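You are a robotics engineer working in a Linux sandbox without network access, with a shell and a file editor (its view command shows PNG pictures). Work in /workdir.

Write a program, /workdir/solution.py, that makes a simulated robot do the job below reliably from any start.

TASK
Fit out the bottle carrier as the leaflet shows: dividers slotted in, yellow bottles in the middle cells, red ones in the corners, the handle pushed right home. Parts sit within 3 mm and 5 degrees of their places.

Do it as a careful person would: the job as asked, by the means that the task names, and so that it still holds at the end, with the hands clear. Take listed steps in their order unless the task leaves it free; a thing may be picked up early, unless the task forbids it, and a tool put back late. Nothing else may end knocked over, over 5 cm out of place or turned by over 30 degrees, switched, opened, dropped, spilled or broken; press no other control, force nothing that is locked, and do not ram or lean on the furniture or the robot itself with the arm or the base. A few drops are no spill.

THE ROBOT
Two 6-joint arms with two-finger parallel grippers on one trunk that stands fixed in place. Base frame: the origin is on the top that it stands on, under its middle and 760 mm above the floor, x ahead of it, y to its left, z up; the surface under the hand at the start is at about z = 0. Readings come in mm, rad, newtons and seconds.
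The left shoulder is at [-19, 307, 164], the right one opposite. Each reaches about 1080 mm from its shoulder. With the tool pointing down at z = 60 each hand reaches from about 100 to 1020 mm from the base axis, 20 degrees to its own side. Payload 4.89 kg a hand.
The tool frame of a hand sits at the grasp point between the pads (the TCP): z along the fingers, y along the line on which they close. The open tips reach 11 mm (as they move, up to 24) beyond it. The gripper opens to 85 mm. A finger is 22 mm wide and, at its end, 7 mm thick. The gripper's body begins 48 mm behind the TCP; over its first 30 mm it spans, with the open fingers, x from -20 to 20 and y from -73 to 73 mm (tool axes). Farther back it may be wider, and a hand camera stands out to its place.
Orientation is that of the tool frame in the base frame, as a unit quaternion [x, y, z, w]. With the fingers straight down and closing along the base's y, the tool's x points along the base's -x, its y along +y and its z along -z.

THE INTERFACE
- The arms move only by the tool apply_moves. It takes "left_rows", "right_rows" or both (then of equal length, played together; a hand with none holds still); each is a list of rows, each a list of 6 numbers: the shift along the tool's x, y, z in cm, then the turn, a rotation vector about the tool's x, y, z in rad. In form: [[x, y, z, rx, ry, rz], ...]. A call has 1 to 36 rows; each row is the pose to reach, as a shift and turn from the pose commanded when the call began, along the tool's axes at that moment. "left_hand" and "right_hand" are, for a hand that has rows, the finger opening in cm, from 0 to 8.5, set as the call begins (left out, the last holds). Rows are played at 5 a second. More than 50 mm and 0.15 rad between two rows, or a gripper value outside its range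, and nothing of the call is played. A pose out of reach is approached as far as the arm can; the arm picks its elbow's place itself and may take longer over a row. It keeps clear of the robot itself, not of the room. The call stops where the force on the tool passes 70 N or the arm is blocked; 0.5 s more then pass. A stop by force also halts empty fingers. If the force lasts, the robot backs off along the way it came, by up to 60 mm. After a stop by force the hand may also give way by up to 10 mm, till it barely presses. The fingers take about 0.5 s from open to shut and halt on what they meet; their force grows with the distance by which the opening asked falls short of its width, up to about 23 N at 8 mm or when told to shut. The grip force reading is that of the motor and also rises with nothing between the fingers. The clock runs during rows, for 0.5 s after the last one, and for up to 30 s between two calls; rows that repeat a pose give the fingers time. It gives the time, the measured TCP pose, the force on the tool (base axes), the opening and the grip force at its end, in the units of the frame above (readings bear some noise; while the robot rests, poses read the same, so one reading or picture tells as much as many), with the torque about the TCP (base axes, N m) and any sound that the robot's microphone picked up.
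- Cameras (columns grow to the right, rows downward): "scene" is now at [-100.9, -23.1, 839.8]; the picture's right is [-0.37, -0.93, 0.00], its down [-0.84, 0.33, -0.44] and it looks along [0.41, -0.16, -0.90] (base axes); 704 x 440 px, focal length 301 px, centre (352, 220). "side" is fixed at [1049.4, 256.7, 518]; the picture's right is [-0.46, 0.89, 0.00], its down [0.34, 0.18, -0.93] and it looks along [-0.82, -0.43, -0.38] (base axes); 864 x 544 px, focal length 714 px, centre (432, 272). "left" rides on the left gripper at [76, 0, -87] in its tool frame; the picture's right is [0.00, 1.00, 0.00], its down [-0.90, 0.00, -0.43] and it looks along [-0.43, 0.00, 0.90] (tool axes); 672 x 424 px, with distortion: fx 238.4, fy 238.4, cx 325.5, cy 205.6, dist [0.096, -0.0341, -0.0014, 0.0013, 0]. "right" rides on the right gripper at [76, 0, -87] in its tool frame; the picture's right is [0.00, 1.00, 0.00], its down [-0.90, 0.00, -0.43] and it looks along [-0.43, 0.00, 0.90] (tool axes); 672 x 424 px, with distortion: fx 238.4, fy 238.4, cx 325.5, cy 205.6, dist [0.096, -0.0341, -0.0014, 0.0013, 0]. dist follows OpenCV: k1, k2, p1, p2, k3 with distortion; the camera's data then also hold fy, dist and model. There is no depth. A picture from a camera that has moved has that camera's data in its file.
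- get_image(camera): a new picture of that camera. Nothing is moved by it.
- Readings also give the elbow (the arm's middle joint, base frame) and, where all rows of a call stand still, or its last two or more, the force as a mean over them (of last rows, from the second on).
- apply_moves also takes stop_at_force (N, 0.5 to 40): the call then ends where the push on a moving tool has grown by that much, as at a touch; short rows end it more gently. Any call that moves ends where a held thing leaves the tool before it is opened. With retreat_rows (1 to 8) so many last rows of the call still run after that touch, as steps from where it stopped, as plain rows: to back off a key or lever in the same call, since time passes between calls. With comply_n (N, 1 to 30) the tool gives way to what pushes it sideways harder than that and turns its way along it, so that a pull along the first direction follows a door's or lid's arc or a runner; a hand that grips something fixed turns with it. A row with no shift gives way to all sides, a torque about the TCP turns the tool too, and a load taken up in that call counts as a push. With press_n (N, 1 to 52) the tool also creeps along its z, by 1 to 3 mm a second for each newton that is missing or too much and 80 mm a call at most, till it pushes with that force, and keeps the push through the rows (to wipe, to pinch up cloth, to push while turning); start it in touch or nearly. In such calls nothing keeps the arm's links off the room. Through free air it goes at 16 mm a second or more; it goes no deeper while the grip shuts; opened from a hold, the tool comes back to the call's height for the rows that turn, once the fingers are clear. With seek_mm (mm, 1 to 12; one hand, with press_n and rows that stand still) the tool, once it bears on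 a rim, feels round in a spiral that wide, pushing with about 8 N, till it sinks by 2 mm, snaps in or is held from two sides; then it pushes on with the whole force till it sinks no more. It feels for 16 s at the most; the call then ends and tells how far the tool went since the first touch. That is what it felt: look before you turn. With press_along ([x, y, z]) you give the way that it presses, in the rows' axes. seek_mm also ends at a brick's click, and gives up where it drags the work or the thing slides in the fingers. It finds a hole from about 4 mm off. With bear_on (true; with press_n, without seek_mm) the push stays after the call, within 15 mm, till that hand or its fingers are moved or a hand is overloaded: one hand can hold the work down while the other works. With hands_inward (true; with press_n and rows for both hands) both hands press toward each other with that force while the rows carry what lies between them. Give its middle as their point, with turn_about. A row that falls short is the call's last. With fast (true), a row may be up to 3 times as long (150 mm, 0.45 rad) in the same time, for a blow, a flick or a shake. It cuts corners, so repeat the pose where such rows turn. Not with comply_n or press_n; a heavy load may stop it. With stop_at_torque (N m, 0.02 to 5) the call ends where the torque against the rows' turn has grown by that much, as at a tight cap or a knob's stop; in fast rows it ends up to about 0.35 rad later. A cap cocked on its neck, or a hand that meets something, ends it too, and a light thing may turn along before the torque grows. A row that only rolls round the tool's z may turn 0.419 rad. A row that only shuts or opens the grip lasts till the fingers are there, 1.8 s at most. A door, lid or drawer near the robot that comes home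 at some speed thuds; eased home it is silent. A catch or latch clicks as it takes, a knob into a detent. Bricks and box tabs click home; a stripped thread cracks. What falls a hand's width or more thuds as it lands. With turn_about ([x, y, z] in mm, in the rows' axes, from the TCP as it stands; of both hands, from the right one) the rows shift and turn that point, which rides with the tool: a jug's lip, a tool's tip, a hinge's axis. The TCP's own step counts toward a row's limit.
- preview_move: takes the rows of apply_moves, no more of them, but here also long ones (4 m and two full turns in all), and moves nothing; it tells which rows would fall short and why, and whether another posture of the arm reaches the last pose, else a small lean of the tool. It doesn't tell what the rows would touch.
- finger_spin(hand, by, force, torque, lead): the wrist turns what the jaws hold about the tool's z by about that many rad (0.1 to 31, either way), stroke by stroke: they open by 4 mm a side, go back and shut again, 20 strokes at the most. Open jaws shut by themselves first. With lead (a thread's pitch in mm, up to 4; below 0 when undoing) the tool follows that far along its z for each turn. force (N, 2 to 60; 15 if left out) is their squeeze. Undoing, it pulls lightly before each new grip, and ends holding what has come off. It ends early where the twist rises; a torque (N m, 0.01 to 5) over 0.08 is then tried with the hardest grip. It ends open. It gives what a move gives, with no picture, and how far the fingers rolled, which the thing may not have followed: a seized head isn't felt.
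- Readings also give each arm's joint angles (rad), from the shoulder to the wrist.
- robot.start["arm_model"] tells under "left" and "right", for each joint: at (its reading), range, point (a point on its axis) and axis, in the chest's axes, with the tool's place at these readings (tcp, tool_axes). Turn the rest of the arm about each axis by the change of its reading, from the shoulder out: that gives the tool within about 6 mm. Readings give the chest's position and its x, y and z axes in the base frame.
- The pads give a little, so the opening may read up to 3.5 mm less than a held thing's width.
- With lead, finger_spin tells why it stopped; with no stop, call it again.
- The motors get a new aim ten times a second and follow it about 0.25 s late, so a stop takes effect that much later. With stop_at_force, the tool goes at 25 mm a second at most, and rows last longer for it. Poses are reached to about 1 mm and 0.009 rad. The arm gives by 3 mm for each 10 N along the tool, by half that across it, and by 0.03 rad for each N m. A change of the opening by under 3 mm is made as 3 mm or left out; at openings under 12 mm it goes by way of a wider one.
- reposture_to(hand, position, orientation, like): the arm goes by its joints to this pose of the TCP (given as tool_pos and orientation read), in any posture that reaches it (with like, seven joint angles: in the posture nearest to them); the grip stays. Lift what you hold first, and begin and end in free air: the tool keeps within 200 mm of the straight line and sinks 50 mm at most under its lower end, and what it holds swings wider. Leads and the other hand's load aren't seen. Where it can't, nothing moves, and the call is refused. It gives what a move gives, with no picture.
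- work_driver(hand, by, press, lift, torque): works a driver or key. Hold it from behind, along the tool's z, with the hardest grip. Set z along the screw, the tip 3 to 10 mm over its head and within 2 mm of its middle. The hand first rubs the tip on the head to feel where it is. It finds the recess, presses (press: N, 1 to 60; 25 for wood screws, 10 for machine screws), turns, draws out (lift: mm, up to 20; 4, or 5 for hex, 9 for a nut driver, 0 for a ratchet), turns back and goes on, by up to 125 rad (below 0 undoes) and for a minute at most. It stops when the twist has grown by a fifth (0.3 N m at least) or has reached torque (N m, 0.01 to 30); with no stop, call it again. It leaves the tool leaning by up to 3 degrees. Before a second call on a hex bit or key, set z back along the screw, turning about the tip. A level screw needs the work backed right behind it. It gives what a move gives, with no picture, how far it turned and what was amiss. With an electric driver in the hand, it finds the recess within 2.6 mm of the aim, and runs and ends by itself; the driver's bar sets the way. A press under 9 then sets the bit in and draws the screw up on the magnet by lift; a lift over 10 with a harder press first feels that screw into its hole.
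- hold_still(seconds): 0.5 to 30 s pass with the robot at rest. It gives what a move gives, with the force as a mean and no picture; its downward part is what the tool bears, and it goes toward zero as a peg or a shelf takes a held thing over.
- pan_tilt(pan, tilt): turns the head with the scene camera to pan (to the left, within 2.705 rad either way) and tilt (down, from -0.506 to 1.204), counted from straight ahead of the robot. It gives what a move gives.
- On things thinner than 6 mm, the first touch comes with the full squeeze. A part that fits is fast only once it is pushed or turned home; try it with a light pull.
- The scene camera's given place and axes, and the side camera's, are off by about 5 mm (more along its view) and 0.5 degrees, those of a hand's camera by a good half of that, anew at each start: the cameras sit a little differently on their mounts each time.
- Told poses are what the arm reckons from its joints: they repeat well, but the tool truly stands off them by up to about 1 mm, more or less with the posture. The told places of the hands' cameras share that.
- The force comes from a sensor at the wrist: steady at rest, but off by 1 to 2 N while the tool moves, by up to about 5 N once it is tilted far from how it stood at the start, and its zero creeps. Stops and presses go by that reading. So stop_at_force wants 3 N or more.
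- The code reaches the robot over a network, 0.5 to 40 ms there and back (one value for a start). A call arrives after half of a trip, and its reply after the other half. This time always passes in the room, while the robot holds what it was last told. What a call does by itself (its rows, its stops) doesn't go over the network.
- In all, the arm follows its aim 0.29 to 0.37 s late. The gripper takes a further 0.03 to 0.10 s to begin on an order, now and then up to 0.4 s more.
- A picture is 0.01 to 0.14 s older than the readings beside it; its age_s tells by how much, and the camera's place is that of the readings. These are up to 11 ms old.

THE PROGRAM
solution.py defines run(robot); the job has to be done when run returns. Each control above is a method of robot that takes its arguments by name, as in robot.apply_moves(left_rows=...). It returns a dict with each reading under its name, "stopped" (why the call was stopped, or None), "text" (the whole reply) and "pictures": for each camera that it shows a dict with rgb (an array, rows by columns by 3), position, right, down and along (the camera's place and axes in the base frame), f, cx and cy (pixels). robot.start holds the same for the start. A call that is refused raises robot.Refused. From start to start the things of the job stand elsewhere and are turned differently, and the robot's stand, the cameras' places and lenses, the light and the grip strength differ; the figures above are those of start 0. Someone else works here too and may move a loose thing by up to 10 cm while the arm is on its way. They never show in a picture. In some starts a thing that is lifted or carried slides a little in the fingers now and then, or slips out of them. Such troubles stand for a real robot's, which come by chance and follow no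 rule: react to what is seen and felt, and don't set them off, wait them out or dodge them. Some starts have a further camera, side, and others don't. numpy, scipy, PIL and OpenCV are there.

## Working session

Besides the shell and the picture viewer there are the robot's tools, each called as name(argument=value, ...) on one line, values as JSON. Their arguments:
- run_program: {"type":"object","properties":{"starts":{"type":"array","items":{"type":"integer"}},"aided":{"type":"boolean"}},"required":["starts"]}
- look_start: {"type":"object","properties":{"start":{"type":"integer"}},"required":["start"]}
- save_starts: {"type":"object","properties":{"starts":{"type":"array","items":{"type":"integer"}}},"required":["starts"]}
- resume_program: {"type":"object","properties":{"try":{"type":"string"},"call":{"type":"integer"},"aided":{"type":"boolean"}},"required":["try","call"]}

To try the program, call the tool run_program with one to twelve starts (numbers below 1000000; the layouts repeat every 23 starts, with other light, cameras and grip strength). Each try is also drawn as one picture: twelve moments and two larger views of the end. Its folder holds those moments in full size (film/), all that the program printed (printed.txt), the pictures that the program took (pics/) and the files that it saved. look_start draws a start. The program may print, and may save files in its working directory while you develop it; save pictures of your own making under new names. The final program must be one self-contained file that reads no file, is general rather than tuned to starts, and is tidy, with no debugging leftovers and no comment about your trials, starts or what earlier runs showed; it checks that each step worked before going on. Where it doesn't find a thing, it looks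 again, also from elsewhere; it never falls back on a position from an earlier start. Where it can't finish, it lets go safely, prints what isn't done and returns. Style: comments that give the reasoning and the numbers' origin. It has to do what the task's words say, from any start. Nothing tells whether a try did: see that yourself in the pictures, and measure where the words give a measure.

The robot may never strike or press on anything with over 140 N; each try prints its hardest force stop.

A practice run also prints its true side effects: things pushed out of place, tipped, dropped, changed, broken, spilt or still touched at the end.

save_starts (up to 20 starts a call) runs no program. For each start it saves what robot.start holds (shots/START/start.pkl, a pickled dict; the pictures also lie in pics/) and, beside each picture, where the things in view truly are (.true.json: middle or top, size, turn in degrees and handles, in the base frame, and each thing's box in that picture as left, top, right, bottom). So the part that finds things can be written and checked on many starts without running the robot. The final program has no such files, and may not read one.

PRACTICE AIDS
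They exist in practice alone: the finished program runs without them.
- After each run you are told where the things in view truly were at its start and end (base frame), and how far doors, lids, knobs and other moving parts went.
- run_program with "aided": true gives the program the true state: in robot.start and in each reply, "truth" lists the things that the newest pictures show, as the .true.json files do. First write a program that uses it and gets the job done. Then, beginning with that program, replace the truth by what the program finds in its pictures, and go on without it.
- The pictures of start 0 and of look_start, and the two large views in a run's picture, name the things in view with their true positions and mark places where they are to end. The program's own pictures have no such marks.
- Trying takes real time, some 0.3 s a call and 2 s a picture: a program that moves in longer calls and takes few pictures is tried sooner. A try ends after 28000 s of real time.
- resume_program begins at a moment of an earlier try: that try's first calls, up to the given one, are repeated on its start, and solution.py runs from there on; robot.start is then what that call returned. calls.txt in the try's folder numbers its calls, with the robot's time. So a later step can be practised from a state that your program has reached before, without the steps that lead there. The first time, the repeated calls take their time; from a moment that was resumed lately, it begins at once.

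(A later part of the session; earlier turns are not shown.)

View /workdir/dev/m.png

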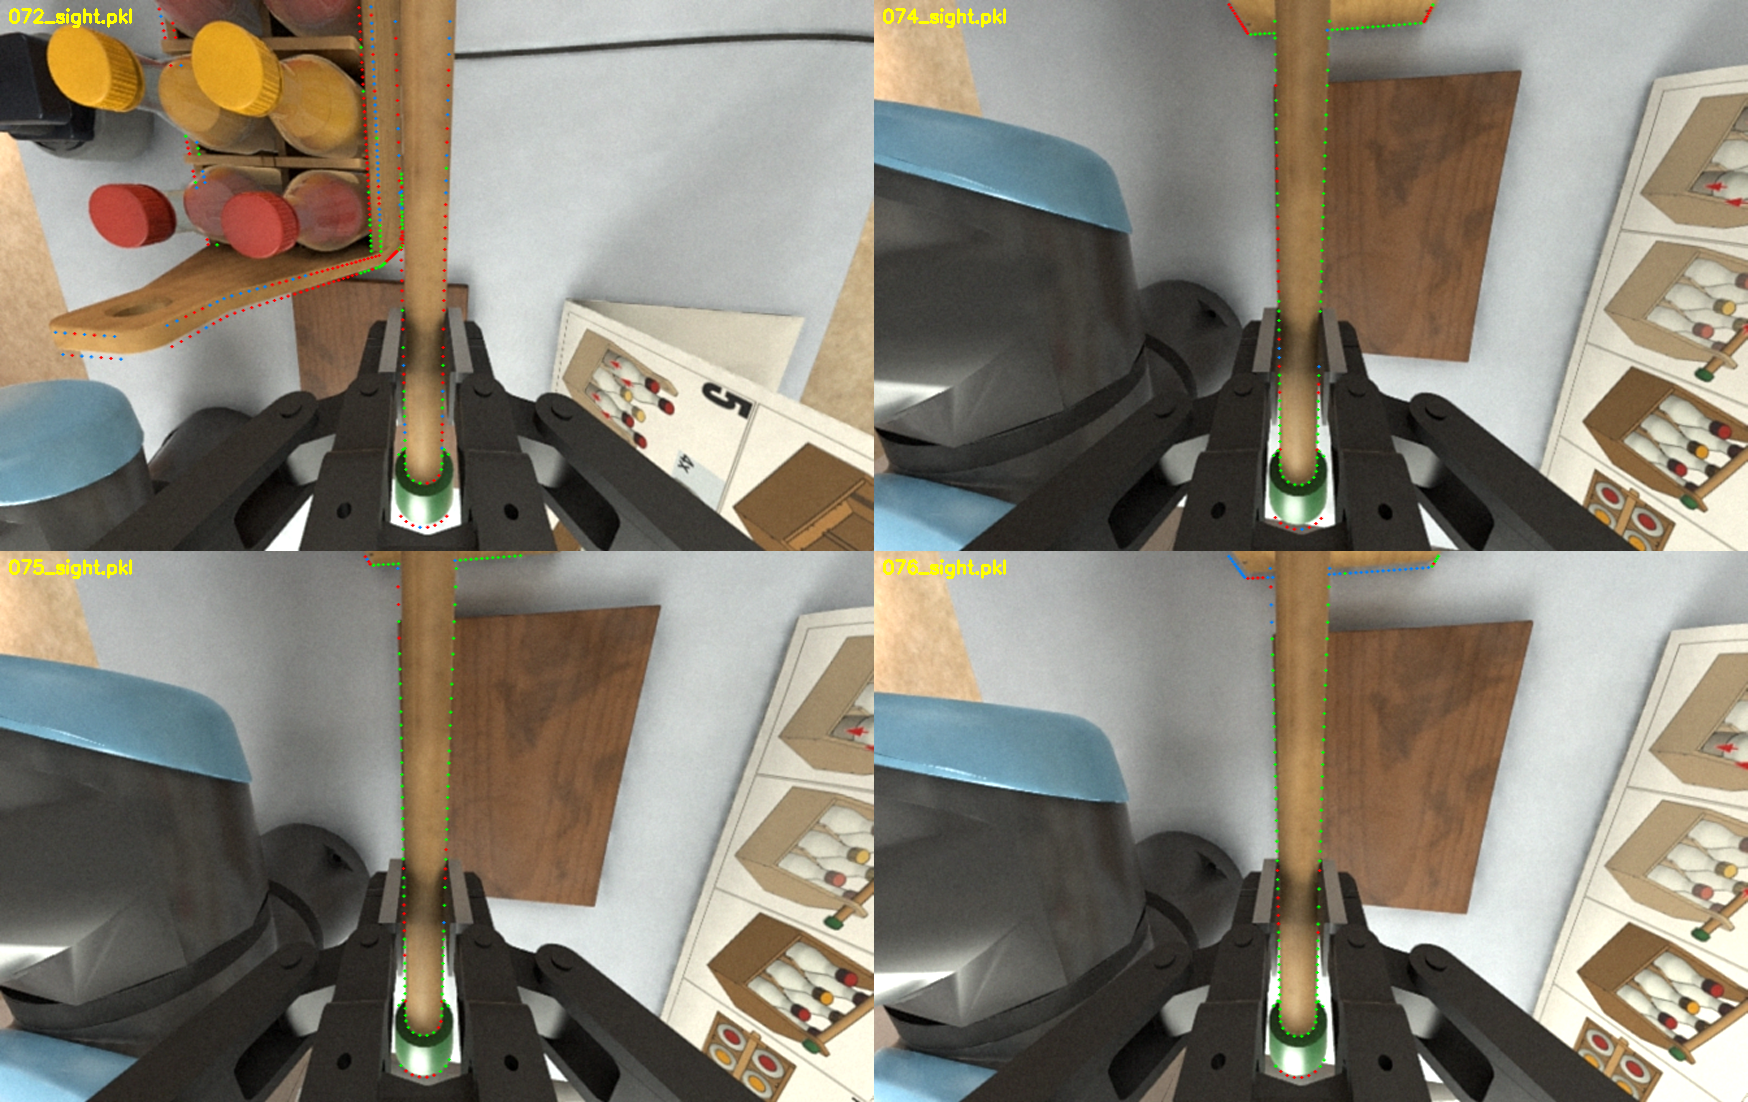

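```bash
cd /workdir; ls; wc -l src/*; ls runs | tail -20; cp -r src src_v4; cat src/a_geometry.py src/b_parts.py
```

```text
dev
pics
runs
shots
solution.py
src
src_v1
src_v2
src_v3
start0
  122 src/a_geometry.py
   93 src/b_parts.py
  162 src/c_arm.py
  242 src/d_motion.py
  309 src/e_vision.py
  154 src/f_finding.py
  188 src/g_scene.py
  181 src/h_ways.py
  413 src/i_job.py
 1864 total
028_start6
029_start6
030_start59
030_start64
031_start69
031_start73
031_start75
031_start76
031_start83
031_start84
031_start88
031_start90
036_start100
036_start101
036_start107
036_start113
036_start121
036_start153
036_start75
036_start84
from collections import namedtuple
from functools import cached_property, lru_cache, partial
from itertools import combinations_with_replacement, islice

import cv2
import numpy as np
from scipy.spatial import ConvexHull
from scipy.spatial.distance import cdist
from scipy.spatial.transform import Rotation

# ------------------------------------------------------------------ poses
# A pose is a 4 x 4 matrix in mm; angles are in degrees unless they are rotation vectors.

X, Y, Z = np.eye(3)


def unit(v):
    v = np.asarray(v, float)
    return v / np.maximum(np.linalg.norm(v, axis=-1, keepdims=True), 1e-12)


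def cross(a, b):
    return np.array([a[1] * b[2] - a[2] * b[1], a[2] * b[0] - a[0] * b[2], a[0] * b[1] - a[1] * b[0]])


def pose(position=(0, 0, 0), axes=np.eye(3)):
    T = np.eye(4)
    T[:3, :3], T[:3, 3] = axes, position
    return T


def shift(x=0.0, y=0.0, z=0.0):
    return pose((x, y, z))


def rotation(vector):
    return cv2.Rodrigues(np.array(vector, float))[0]


def rotation_vector(R):
    return Rotation.from_matrix(R[:3, :3]).as_rotvec()


def turn(axis, degrees):
    return pose(axes=rotation(unit(axis) * np.radians(degrees)))


def inverse(T):
    # Not by transposing: that would triple the rounding error each time that a pose is refitted about its own axes.
    return np.linalg.inv(T)


def place(T, points):
    return np.asarray(points, float) @ T[:3, :3].T + T[:3, 3]


def heading(v):
    return np.degrees(np.arctan2(v[1], v[0]))


def angle_between(a, b):
    return np.degrees(np.arccos(np.clip(unit(a) @ unit(b), -1, 1)))


def gap(A, B):
    """How far apart two poses are: (mm, degrees)."""
    return np.linalg.norm(A[:3, 3] - B[:3, 3]), np.degrees(np.linalg.norm(rotation_vector(A[:3, :3].T @ B[:3, :3])))


def close(A, B, limits):
    return np.all(np.less(gap(A, B), limits))


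def hand_down(position, yaw=0.0, lean=0.0, roll=0.0):
    """Fingers down. At yaw 0 they close along y and the camera is on the -x side; lean > 0 lifts the camera."""
    return pose(position) @ turn(Z, yaw) @ turn(Y, 180 + lean) @ turn(X, roll)


# ------------------------------------------------------------------ shapes


class Solid:
    """A convex body, as its face planes (n . p + d <= 0 inside) and its corners."""

    def __init__(self, corners):
        hull = ConvexHull(corners)
        self.corners = np.asarray(corners, float)[hull.vertices]
        self.planes = np.unique(hull.equations.round(6) + 0.0, axis=0)
        # Planes that only touch its edges and corners make distances nearly exact there, too.
        normals = self.planes[:, :3]
        if len(normals) <= 10:
            sums = np.array([sum(some) for count in (2, 3) for some in combinations_with_replacement(normals, count)])
            normals = np.unique(unit(sums[np.linalg.norm(sums, axis=1) > 0.1]).round(6) + 0.0, axis=0)
        self.bounds = np.c_[normals, -(normals @ self.corners.T).max(1)]
        self.middle = (self.corners.min(0) + self.corners.max(0)) / 2
        self.radius = np.linalg.norm(self.corners - self.middle, axis=1).max()

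    def distance(self, points):
        """Never more than the true distance; below zero inside."""
        return (points @ self.bounds[:, :3].T + self.bounds[:, 3]).max(-1)

    def hides(self, eye, points, skin):
        """Which points lie behind this body, grown by skin, as seen from the eye."""
        rays = points - eye
        start = self.planes[:, :3] @ eye + self.planes[:, 3] - skin
        rate = rays @ self.planes[:, :3].T
        rate[np.abs(rate) < 1e-9] = 1e-9
        crossing = -start / rate
        enter = np.where(rate < 0, crossing, 0).max(1)
        leave = np.where(rate > 0, crossing, 1).min(1)
        return np.maximum(enter, 0) < np.minimum(leave, 1)


def box(xs, ys, zs):
    return Solid([(x, y, z) for x in xs for y in ys for z in zs])


def lathe(profile, sides=12):
    """A convex body of revolution about z from (radius, z) pairs; its flats touch the true surface."""
    a = np.arange(sides) * 2 * np.pi / sides
    return Solid([(r / np.cos(np.pi / sides) * c, r / np.cos(np.pi / sides) * s, z)
                  for r, z in profile for c, s in zip(np.cos(a), np.sin(a))])
# ------------------------------------------------------------------ the parts
# All sizes were measured on the parts themselves. Each part's origin is the middle of its foot, its x runs
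# along its length. The handle's origin is its tip, and its z runs towards the knob.

FLOOR = 8.0             # top of the carrier's bottom
WALL_TOP = 82.0
END_INNER, END_OUTER, END_TOP = 96.0, 106.0, 220.0
HALF_INNER, HALF_OUTER = 63.0, 71.0
END_SHAPE = [(71, 0), (71, 82), (22, 179.5), (22, 212), (14, 220)]  # an end board's half width over its height
HOLE_HEIGHT = 199.0
CELL = 66.0             # 60 mm cell + 6 mm divider
SHEET, CHAMFER = 6.0, 2.0
SLOT_WIDTH, SLOT_DEPTH = 7.0, 38.0
SHEET_SIZE = {"long": (191.0, 75.0), "short": (125.0, 92.0)}
SLOTS = {"long": (-CELL / 2, CELL / 2), "short": (0.0,)}
BOTTLE_RADIUS, BOTTLE_HEIGHT, CAP_RADIUS, CAP_FOOT, LIQUID_TOP = 28.0, 165.0, 15.4, 150.0, 108.0
ROD_RADIUS, ROD_LENGTH, KNOB_RADIUS, HANDLE_LENGTH = 8.0, 223.0, 13.0, 242.0
BOARD_TOP = 14.0        # the two boards on which the parts are laid out
CLIP_TOP = 38.0         # of the clips in which the dividers stand
CRADLE = 31.0           # height of the handle's axis on its board

# Turned shapes as (radius, z) from bottom to top. Above its filling the bottle's glass hardly shows.
FILLING = [(25, 0), (BOTTLE_RADIUS, 3), (BOTTLE_RADIUS, 86), (24, 97), (19.4, LIQUID_TOP)]
CAP = [(CAP_RADIUS, CAP_FOOT), (CAP_RADIUS, BOTTLE_HEIGHT)]
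ROD = [(ROD_RADIUS - 3, 0), (ROD_RADIUS, 3), (ROD_RADIUS, ROD_LENGTH)]
KNOB = [(KNOB_RADIUS, ROD_LENGTH), (KNOB_RADIUS, HANDLE_LENGTH - 3), (KNOB_RADIUS - 3, HANDLE_LENGTH)]
TURNED = {"bottle": (FILLING, CAP), "handle": (ROD, KNOB)}
# Seen from its side, as when it lies, none of the glass shows: the outline is that of the filling alone.
BARE_FILLING = [(25.8, 4), (26.8, 10), (26.8, 85), *FILLING[3:]]


def carrier_solids():
    solids = [box((-END_INNER, END_INNER), (-HALF_INNER, HALF_INNER), (0, FLOOR))]
    for s in (-1, 1):
        xs = (s * END_INNER, s * END_OUTER)
        solids.append(box((-END_INNER, END_INNER), (s * HALF_INNER, s * HALF_OUTER), (0, WALL_TOP)))
        solids.append(Solid([(x, t * y, z) for x in xs for t in (-1, 1) for y, z in END_SHAPE[:3]]))
        solids.append(Solid([(x, t * y, z) for x in xs for t in (-1, 1) for y, z in END_SHAPE[2:]]))
    return solids


def leaves(kind):
    """A divider's stretches between its slots, each as the (x, z) of its eight corners, anticlockwise from the foot."""
    length, height = SHEET_SIZE[kind]
    cuts = [-length / 2, *(slot + s * SLOT_WIDTH / 2 for slot in SLOTS[kind] for s in (-1, 1)), length / 2]
    return [[(a + CHAMFER, 0), (b - CHAMFER, 0), (b, CHAMFER), (b, height - CHAMFER), (b - CHAMFER, height),
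             (a + CHAMFER, height), (a, height - CHAMFER), (a, CHAMFER)] for a, b in zip(cuts[::2], cuts[1::2])]


def sheet_solids(kind):
    height = SHEET_SIZE[kind][1]
    web = (0, height - SLOT_DEPTH) if kind == "long" else (SLOT_DEPTH, height - CHAMFER)
    return [*(Solid([(x, s * SHEET / 2, z) for x, z in leaf for s in (-1, 1)]) for leaf in leaves(kind)),
            box((SLOTS[kind][0] - SLOT_WIDTH, SLOTS[kind][-1] + SLOT_WIDTH), (-SHEET / 2, SHEET / 2), web)]


SOLIDS = {
    "carrier": carrier_solids(),
    "long": sheet_solids("long"),
    "short": sheet_solids("short"),
    "bottle": [lathe([(28, 0), (28, 90), (24, 108), (14, 136)]), lathe([(16, 136), (16, BOTTLE_HEIGHT)])],
    "handle": [lathe(ROD), lathe(KNOB)],
    # The trunk's foot and the head's mast. Then bounds for what is not measured: the wall on the left, and at the
    # table's far side the leaflet, which leans back on its easel, and the tableware.
    "fixtures": [box((-130, 80), (-60, 60), (0, 115)),
                 Solid([(x + dx, dy, z) for x, z in ((0, 100), (-110, 900)) for dx in (-25, 25) for dy in (-25, 25)]),
                 box((-800, 1200), (620, 900), (0, 1300)),
                 Solid([(x, y, z) for x, z in ((490, 70), (585, 270), (700, 270), (700, 70)) for y in (-900, -150)]),
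                 box((525, 700), (45, 620), (0, 95)), box((555, 700), (170, 620), (0, 215))],
}
# What blocks the view: the same bodies, but of turned parts only a core that leaves their own outline free.
OPAQUE = SOLIDS | {kind: [lathe([(0.92 * r, z) for r, z in shape]) for shape in shapes] for kind, shapes in TURNED.items()}
OPAQUE["fixtures"] = SOLIDS["fixtures"][:1]     # not the mast, as the head's camera sits on its top


class Thing:
    """Something that has been located."""

    def __init__(self, kind, where, colour=None):
        self.kind, self.pose, self.colour = kind, where, colour


def middle(thing):
    corners = np.vstack([solid.corners for solid in SOLIDS[thing.kind]])
    return place(thing.pose, (corners.min(0) + corners.max(0)) / 2)


def upright(thing):
    return angle_between(thing.pose[:3, 2], Z) < 10


def on_end(thing):
    return thing.kind in SHEET_SIZE and abs(thing.pose[2, 0]) > 0.9
```

```bash
cd /workdir; cat src/c_arm.py src/d_motion.py
```

```text
# ------------------------------------------------------------------ the arms

HANDS = ("left", "right")
SIDE = {"left": 1, "right": -1}
OTHER = {"left": "right", "right": "left"}


def beads(a, b, radius, spacing):
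    """Balls (x, y, z, radius) in a row from a to b."""
    n = max(2, int(np.ceil(np.linalg.norm(np.subtract(b, a)) / spacing)) + 1)
    return np.c_[np.linspace(a, b, n), np.full(n, radius)]


def place_balls(T, balls):
    return np.c_[place(T, balls[:, :3]), balls[:, 3]]


def lowest(balls):
    return (balls[:, 2] - balls[:, 3]).min()


def tip_reach(opening):
    """How far the finger tips reach beyond the TCP: 24 mm shut, 11 mm open."""
    return 24 - 13 * (opening / 85) ** 2.5


def finger_balls(opening):
    """The two finger tips: 22 mm wide, 7 mm thick at the end and 14 mm thick from 6 mm further up."""
    tip, w = tip_reach(opening), opening / 2
    rows = [beads((x, s * (w + 3.5), tip - 3), (x, s * (w + 3.5), tip - 35), 3.5, 6) for s in (-1, 1) for x in (-7.5, 0, 7.5)]
    rows += [beads((0, s * (w + 8), tip - 12), (0, s * (w + 8), tip - 40), 7, 7) for s in (-1, 1)]
    return np.vstack(rows)


def hand_balls(opening):
    """The gripper behind its finger tips, with the camera on +x and the plug housing on -x."""
    tip, w = tip_reach(opening), opening / 2
    knuckle = np.array([0, 57 + 9 * (opening / 85) ** 0.7, -66 - 22 * opening / 85])
    rows = []
    for s in (-1, 1):
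        mirror = np.array([1, s, 1])
        for x in (-7, 7):
            rows.append(beads(mirror * (x, w + 8, tip - 46), mirror * (x, w + 24, tip - 51), 8, 8))
            rows.append(beads(mirror * (1.5 * x, w + 9, tip - 52), mirror * (1.5 * x, 14, -76), 10, 10))
            rows.append(beads(mirror * (x, w + 26, tip - 52), mirror * knuckle + (x, 0, 0), 8, 9))
            rows.append(beads(mirror * (1.8 * x, 4, -62), mirror * (1.8 * x, 14, -62), 9, 10))
        rows.append(beads(mirror * knuckle, mirror * (0, 30, -90), 10, 10))
        rows.append(beads(mirror * (0, 8, -68), mirror * (0, 26, -92), 19, 12))
        rows.append(beads((-46, 6 * s, -95), (-46, 6 * s, -115), 14, 10))
        rows.append(beads((76, 5 * s, -100), (87, 5 * s, -104), 17, 10))
        rows.append(beads((20, 20 * s, -118), (-20, 20 * s, -118), 15, 13))
    rows += [beads((35, 0, -124), (72, 0, -108), 9, 10), beads((0, 0, -135), (0, 0, -200), 39, 16)]
    return np.vstack(rows)


@lru_cache(maxsize=None)
def gripper_balls(opening):
    return np.vstack([finger_balls(opening), hand_balls(opening)])


def sheet_balls(size):
    return np.vstack([beads((3 - size[0] / 2, 0, z), (size[0] / 2 - 3, 0, z), 3, 9) for z in np.linspace(3, size[1] - 3, 4)])


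PART_BALLS = {
    "long": sheet_balls(SHEET_SIZE["long"]),
    "short": sheet_balls(SHEET_SIZE["short"]),
    "bottle": np.vstack([beads((0, 0, 28), (0, 0, 88), 28, 12), beads((0, 0, 120), (0, 0, 150), 16, 10),
                         [(21 * np.cos(a), 21 * np.sin(a), 7, 7) for a in np.arange(12) * np.pi / 6]]),
    "handle": np.vstack([beads((0, 0, 8), (0, 0, ROD_LENGTH), ROD_RADIUS, 10), [(0, 0, 231, KNOB_RADIUS)]]),
}


class Arm:
    """Kinematics of one arm in its usual posture (elbow up, wrist ahead), sized from robot.start["arm_model"]."""

    def __init__(self, hand, model, chest):
        self.side = SIDE[hand]
        points, axes = np.array(model["point"]), np.array(model["axis"])
        self.base = points[0] + chest
        self.range = np.delete(np.array(model["range"]), 2, axis=0)
        across = unit(axes[1])
        self.upper = np.linalg.norm(np.cross(points[3] - points[1], across))
        self.fore = np.linalg.norm(np.cross(points[4] - points[3], across))
        self.shoulder_out, self.fore_out, self.wrist_out = (abs((points[k] - points[0]) @ across) for k in (1, 4, 5))
        self.wrist = abs((points[6] - points[5]) @ axes[5])
        self.hand = abs((np.array(model["tcp"]) - points[5]) @ axes[6])

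    def frame(self, pan):
        """The arm's forward direction and the direction in which its shoulder stands out."""
        h = -self.side * pan
        return np.array([np.cos(h), np.sin(h), 0]), self.side * np.array([np.sin(h), -np.cos(h), 0])

    def joints(self, T, spare=0.4):
        """The six joint angles for this tool pose, or None where it is out of reach or near a joint's end.

        spare scales the margins: plans ask for all of them, so that small corrections later stay within reach."""
        along = T[:3, 2]
        centre = T[:3, 3] - self.hand * along - self.base
        reach = np.hypot(*centre[:2])
        if reach < self.wrist_out + 25 * spare:
            return None
        pan = -self.side * np.arctan2(centre[1], centre[0]) - np.arcsin(self.wrist_out / reach)
        ahead, out = self.frame(pan)
        if abs(along @ out) > 1 - 0.07 * spare:     # up to 20 degrees from the wrist's singular posture
            return None
        link = unit(-self.side * cross(along, out))
        forward, up = (centre - self.wrist * link) @ ahead, centre[2] - self.wrist * link[2]
        cosine = (forward ** 2 + up ** 2 - self.upper ** 2 - self.fore ** 2) / (2 * self.upper * self.fore)
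        if abs(cosine) > 1 - 0.05 * spare:          # up to 18 degrees from a straight or folded elbow
            return None
        elbow = np.arccos(cosine)
        lift = np.arctan2(forward, up) - np.arctan2(self.fore * np.sin(elbow), self.upper + self.fore * cosine)
        pitch = lift + elbow - np.arctan2(link @ ahead, link[2]) + np.pi / 2
        roll = -self.side * np.arctan2(T[:3, 1] @ link, -T[:3, 0] @ link)
        q = np.array([pan, lift, elbow, pitch, np.arccos(along @ out), roll])
        return q if np.all((q > self.range[:, 0] + 0.08 * spare) & (q < self.range[:, 1] - 0.08 * spare)) else None

    def reaches(self, poses, spare):
        return all(self.joints(T, spare) is not None for T in poses)

    def skeleton(self, q):
        """The direction in which the shoulder stands out, the elbow, the forearm's end and the wrist link's direction."""
        ahead, out = self.frame(q[0])
        elbow = self.base + self.upper * (np.sin(q[1]) * ahead + np.cos(q[1]) * Z)
        end = elbow + self.fore * (np.sin(q[1] + q[2]) * ahead + np.cos(q[1] + q[2]) * Z)
        slope = q[1] + q[2] - q[3] + np.pi / 2
        return out, elbow, end, np.sin(slope) * ahead + np.cos(slope) * Z

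    def tool(self, q):
        out, _, end, link = self.skeleton(q)
        along = np.cos(q[4]) * out - self.side * np.sin(q[4]) * cross(out, link)
        y = -self.side * np.sin(q[5]) * link - np.cos(q[5]) * cross(along, link)
        return pose(end + self.wrist_out * out + self.wrist * link + self.hand * along, np.array([cross(y, along), y, along]).T)

    def links(self, q):
        """Balls that cover the arm (radii of a UR5e's housings): foot to elbow, and forearm to wrist."""
        out, elbow, end, link = self.skeleton(q)
        wrist = end + self.wrist_out * out
        inner = [beads(self.base * (1, 1, 0) + 60 * Z, self.base + 15 * Z, 64, 40),
                 beads(self.base, self.base + (self.shoulder_out + 20) * out, 62, 25),
                 beads(self.base + self.shoulder_out * out, elbow + self.shoulder_out * out, 52, 40),
                 beads(elbow + 15 * out, elbow + (self.shoulder_out + 10) * out, 60, 40)]
        outer = [beads(elbow + self.fore_out * out, end + self.fore_out * out, 42, 35),
                 beads(end - 15 * out, wrist, 43, 30), beads(wrist - 15 * link, wrist + self.wrist * link, 43, 30)]
        return np.vstack(inner), np.vstack(outer)


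def clearance(balls, things, beyond=60.0):
    """The least distance from the balls to the things; beyond where all are farther."""
    least = beyond
    for thing in things:
        local = (balls[:, :3] - thing.pose[:3, 3]) @ thing.pose[:3, :3]
        for solid in SOLIDS[thing.kind]:
            near = np.linalg.norm(local - solid.middle, axis=1) - balls[:, 3] - solid.radius < least
            if near.any():
                least = min(least, (solid.distance(local[near]) - balls[near, 3]).min())
    return least


def ball_gap(a, b):
    return (cdist(a[:, :3], b[:, :3]) - a[:, None, 3] - b[None, :, 3]).min()
# ------------------------------------------------------------------ moving

# A parked hand is high up and points ahead, which keeps its whole arm out of the other one's way.
PARK = {hand: hand_down((400, 286 * SIDE[hand], 730), 0, -60) for hand in HANDS}
ARM_GAP = 55.0          # the controller halts when the model's balls of the two arms are 36 mm apart
SELF_GAP = 25.0
HEIGHTS = (300, 350, 410, 480, 560)     # of the tool, for ways over things


class Stuck(Exception):
    """The job cannot go on from here."""


def raised(T, z):
    return pose((T[0, 3], T[1, 3], z), T[:3, :3])


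def between(A, B, share):
    turned = rotation(share * rotation_vector(A[:3, :3].T @ B[:3, :3]))
    return pose(A[:3, 3] + share * (B[:3, 3] - A[:3, 3]), A[:3, :3] @ turned)


def straight(A, B, count):
    return [between(A, B, share) for share in np.linspace(0, 1, count)]


def distinct(poses):
    return [poses[0], *(B for A, B in zip(poses, poses[1:]) if max(gap(A, B)) > 0.01)]


def level_swing(arm, A, B):
    """A straight way from A to B (a function of the share covered) that turns about the vertical, so that a load stays
    upright. It turns whichever way the wrist's range allows. None if neither does."""
    least = (heading(B[:3, 1]) - heading(A[:3, 1]) + 180) % 360 - 180
    for yaw in (least, least - np.copysign(360, least)):
        def at(share):
            axes = (turn(Z, share * yaw) @ between(A, turn(Z, -yaw) @ B, share))[:3, :3]
            return pose(A[:3, 3] + share * (B - A)[:3, 3], axes)

        joints = [arm.joints(at(share)) for share in np.linspace(0, 1, 25)]
        if all(q is not None for q in joints) and np.abs(np.diff(joints, axis=0)).max() < 1:
            return at
    return None


def glide(arm, A, B, step=45.0, twist=7.5, loaded=False):
    """Poses from A to B, at most step mm and twist degrees apart, that start and end gently. None if out of reach.

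    A short way is straight. A long one with an empty hand is even in the joints, which keeps it within their ranges."""
    qa, qb = arm.joints(A), arm.joints(B, spare=0.7)
    if qa is None or qb is None:
        return None
    if gap(A, B)[1] < 35 and np.linalg.norm((B - A)[:2, 3]) < 180 and abs(qb[5] - qa[5]) < 2:
        at, shares = partial(between, A, B), np.linspace(0, 1, 2)
    else:
        at, shares = level_swing(arm, A, B) if loaded else lambda share: arm.tool(qa + share * (qb - qa)), np.linspace(0, 1, 25)
    if at is None:
        return None
    coarse = [at(share) for share in shares]
    effort = np.cumsum([0] + [np.max(np.divide(gap(P, Q), (step, twist))) + 1e-6 for P, Q in zip(coarse, coarse[1:])])
    count = int(np.ceil(effort[-1])) + 2
    speed = np.minimum(3, np.minimum(np.arange(count) + 1, count - np.arange(count)))
    return [at(share) for share in np.interp(np.cumsum(speed) / speed.sum() * effort[-1], effort, shares)]


def empty_ways(start, goal):
    """Ways for an empty hand, the lowest first. Near its own foot an arm has little room, so some bend outwards."""
    ways = [[start, goal]]
    for z in (max(start[2, 3], goal[2, 3]), *HEIGHTS):
        up, over = raised(start, max(z, start[2, 3])), raised(goal, max(z, goal[2, 3]))
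        outside = hand_down((420, (start[1, 3] + goal[1, 3]) / 2, max(up[2, 3], over[2, 3])))
        ways += [[start, up, over, goal], [start, up, outside, over, goal]]
    return ways


def loaded_ways(start, goal, balls, things):
    """Ways for a hand with a part (its balls in the tool's frame): low, and over the free table before the carrier
    rather than over other things, so that a part that slips does no harm and can be taken again."""

    def exposure(way):
        """The way's length, with each mm counted up to 21 times where the part is over a thing or within 20 mm of it."""
        total = 0
        for A, B in zip(way, way[1:]):
            shadows = np.linspace(place(A, balls[:, :3]), place(B, balls[:, :3]), 16) * (1, 1, 0) + 30 * Z
            distances = [solid.distance(place(inverse(thing.pose), shadows)) for thing in things for solid in SOLIDS[thing.kind]]
            room = (np.min(distances, axis=0) - balls[:, 3]).min(1)
            total += np.linalg.norm((B - A)[:2, 3]) * np.mean(1 + np.clip(20 - room, 0, 20))
        return total

    # Beyond x = 430 the hand would come too near to the far side of the table.
    lanes = [[start, pose((x, start[1, 3] + aside, 0), start[:3, :3]), pose((x, goal[1, 3], 0), goal[:3, :3]), goal]
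             for x in (min(goal[0, 3], 430), 400, 430) for aside in range(-120, 121, 30)]
    lanes = sorted([[start, goal], *lanes], key=exposure)[:3] + [[start, goal]]
    return [[start, *(raised(T, z) for T in lane), goal]
            for lane in lanes for z in sorted((start[2, 3], goal[2, 3], *HEIGHTS)) if z >= start[2, 3]]


class Body:
    """The two arms. Long moves are checked against the things that are known before they are played."""

    def __init__(self, robot):
        self.robot, self.now = robot, robot.start
        self.arms = {hand: Arm(hand, self.now["arm_model"][hand], np.array(self.now["chest position"])) for hand in HANDS}
        self.aim = {hand: self.tool(hand) for hand in HANDS}    # the commanded pose, from which rows count
        self.things = []                                        # all that has been located
        self.shunned = []                                       # tool poses short of which the fingers met something
        self.load = {hand: None for hand in HANDS}              # (thing, the tool's pose in the thing's frame)
        self.parked = {hand: np.vstack([*arm.links(arm.joints(PARK[hand])), place_balls(PARK[hand], gripper_balls(85))])
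                       for hand, arm in self.arms.items()}

    def tool(self, hand):
        return pose(self.now[hand + "_tool_pos"], Rotation.from_quat(self.now[hand + "_orientation"]).as_matrix())

    def width(self, hand):
        return self.now[hand + "_width"]

    def joints(self, hand):
        return np.delete(self.now[hand + "_joint angles"], 2)   # the third entry is a dummy

    def balls(self, hand):
        """The whole arm as it stands."""
        return np.vstack([*self.arms[hand].links(self.joints(hand)), place_balls(self.tool(hand), gripper_balls(self.width(hand)))])

    def room(self, hand, poses, opening, load=None, but=(), ground=0.0, need=-np.inf, other=None):
        """The least clearance of the arm, its hand and its load over these tool poses; gives up below need.

        The other arm counts as parked, unless its balls are given."""
        things = [thing for thing in self.things if thing not in but and not (load and thing is load[0])]
        other = self.parked[OTHER[hand]] if other is None else other
        own = gripper_balls(opening)
        if load:
            own = np.vstack([own, place_balls(inverse(load[1]), PART_BALLS[load[0].kind])])
        least = 40.0
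        for T in poses:
            q = self.arms[hand].joints(T)
            if q is None:
                return -np.inf
            inner, outer = self.arms[hand].links(q)
            front = np.vstack([outer, place_balls(T, own)])
            least = min(clearance(np.vstack([inner, front]), things, least), lowest(front) - ground + 1,
                        ball_gap(inner, front[len(outer):]) - SELF_GAP, ball_gap(other, np.vstack([inner, front])) - ARM_GAP)
            if least < need:
                break
        return least

    def play(self, hand, poses, opening=None, touch=None):
        """One call. Returns None if the hand got there, else "touched", "lost" or "short"."""
        back = inverse(self.aim[hand])
        call = {hand + "_rows": [[*map(float, (back @ T)[:3, 3] / 10), *map(float, rotation_vector(back @ T))] for T in poses]}
        if opening is not None:
            call[hand + "_hand"] = float(opening) / 10
        if touch:
            call["stop_at_force"] = touch
        self.now = self.robot.apply_moves(**call)
        stopped, off = self.now["stopped"], gap(self.tool(hand), poses[-1])
        if stopped or off[0] > 8 or off[1] > 3:
            self.aim[hand] = self.tool(hand)
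            return "short" if not stopped else "lost" if "left the tool" in stopped else "touched"
        # Rows count from the controller's own aim, which is not told; leaning on the reading keeps ours from drifting.
        self.aim[hand] = between(poses[-1], self.tool(hand), 0.3)
        return None

    def follow(self, hand, legs, opening=None, touch=None):
        """Play lists of poses, as many to a call as fit. The last row is repeated, as the arm lags by a third of a second."""
        calls = [[]]
        for leg in legs:
            for piece in np.array_split(np.array(leg), len(leg) // 36 + 1):
                if len(calls[-1]) + len(piece) > 35:
                    calls.append([])
                calls[-1] += list(piece)
        for poses in calls:
            trouble = self.play(hand, poses + poses[-1:], opening, touch)
            if trouble:
                return trouble
        return None

    def legs(self, hand, start, goals, load, step=45.0, twist=7.5):
        legs = [glide(self.arms[hand], A, B, step, twist, bool(load)) for A, B in zip([start, *goals], goals)]
        return None if any(leg is None for leg in legs) else legs

    def go(self, hand, *goals, step=45.0, twist=7.5, opening=None, touch=None):
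        """Straight from pose to pose, unchecked: for short moves whose room was checked when they were chosen."""
        legs = self.legs(hand, self.aim[hand], goals, self.load[hand], step, twist)
        return "short" if legs is None else self.follow(hand, legs, opening, touch)

    def grip(self, hand, opening):
        """Four rows and the half second after them cover the fingers' travel and their latest start."""
        return self.play(hand, [self.aim[hand]] * 4, opening)

    def route(self, hand, start, goal, opening, load, other):
        """Legs of the first way to the goal that keeps 15 mm clear (or as much as its ends do), else of the clearest."""
        room = partial(self.room, hand, opening=opening, load=load, ground=CLIP_TOP, other=other)
        wanted = min(15.0, room([start, goal]) - 1)
        if load:
            balls = place_balls(inverse(load[1]), PART_BALLS[load[0].kind][::4])
            ways = loaded_ways(start, goal, balls, [thing for thing in self.things if thing is not load[0]])
        else:
            ways = empty_ways(start, goal)
        best, most = None, min(5.0, wanted - 2)
        for way in ways:
            legs = self.legs(hand, start, distinct(way)[1:] or [goal], load, 30 if load else 45)
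            least = -np.inf if legs is None else room(sum(legs, []), need=most)
            if least > most:
                best, most = legs, least
                if least >= wanted:
                    break
        return best

    def travel(self, hand, goal, opening=None, touch=None):
        """Go to the goal round everything that is known, after sending the other arm away. Returns as play does."""
        if goal is not PARK[hand]:
            self.park(OTHER[hand])
        legs = self.route(hand, self.aim[hand], goal, max(self.width(hand), opening or 0), self.load[hand], self.balls(OTHER[hand]))
        return "short" if legs is None else self.follow(hand, legs, opening, touch)

    def usual(self, hand):
        """Whether the arm is in the posture that Arm reckons with. It may start with its shoulder or its wrist flipped."""
        q = self.arms[hand].joints(self.tool(hand))
        return q is not None and np.abs(q - self.joints(hand)).max() < 0.2

    def park(self, hand):
        if self.usual(hand):
            arrived = gap(self.tool(hand), PARK[hand])[0] < 20 or not self.travel(hand, PARK[hand])
        else:
            arrived = any(self.reposture(hand, pieces) for pieces in (7, 5, 3, 1))
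        if not arrived:
            raise Stuck(f"the {hand} arm could not get out of the way")

    def reposture(self, hand, pieces):
        """Park an arm by turning its joints evenly, which lifts all of it away from the table.

        In one piece the tool would swing wider than the controller allows."""
        arm = self.arms[hand]
        for q in np.linspace(self.joints(hand), arm.joints(PARK[hand]), pieces + 1)[1:]:
            T = arm.tool(q)
            try:
                self.now = self.robot.reposture_to(hand=hand, position=T[:3, 3].tolist(), like=np.insert(q, 2, 0).tolist(),
                                                   orientation=Rotation.from_matrix(T[:3, :3]).as_quat().tolist())
            except self.robot.Refused:
                return False
            self.aim[hand] = self.tool(hand)
        return self.usual(hand)
```

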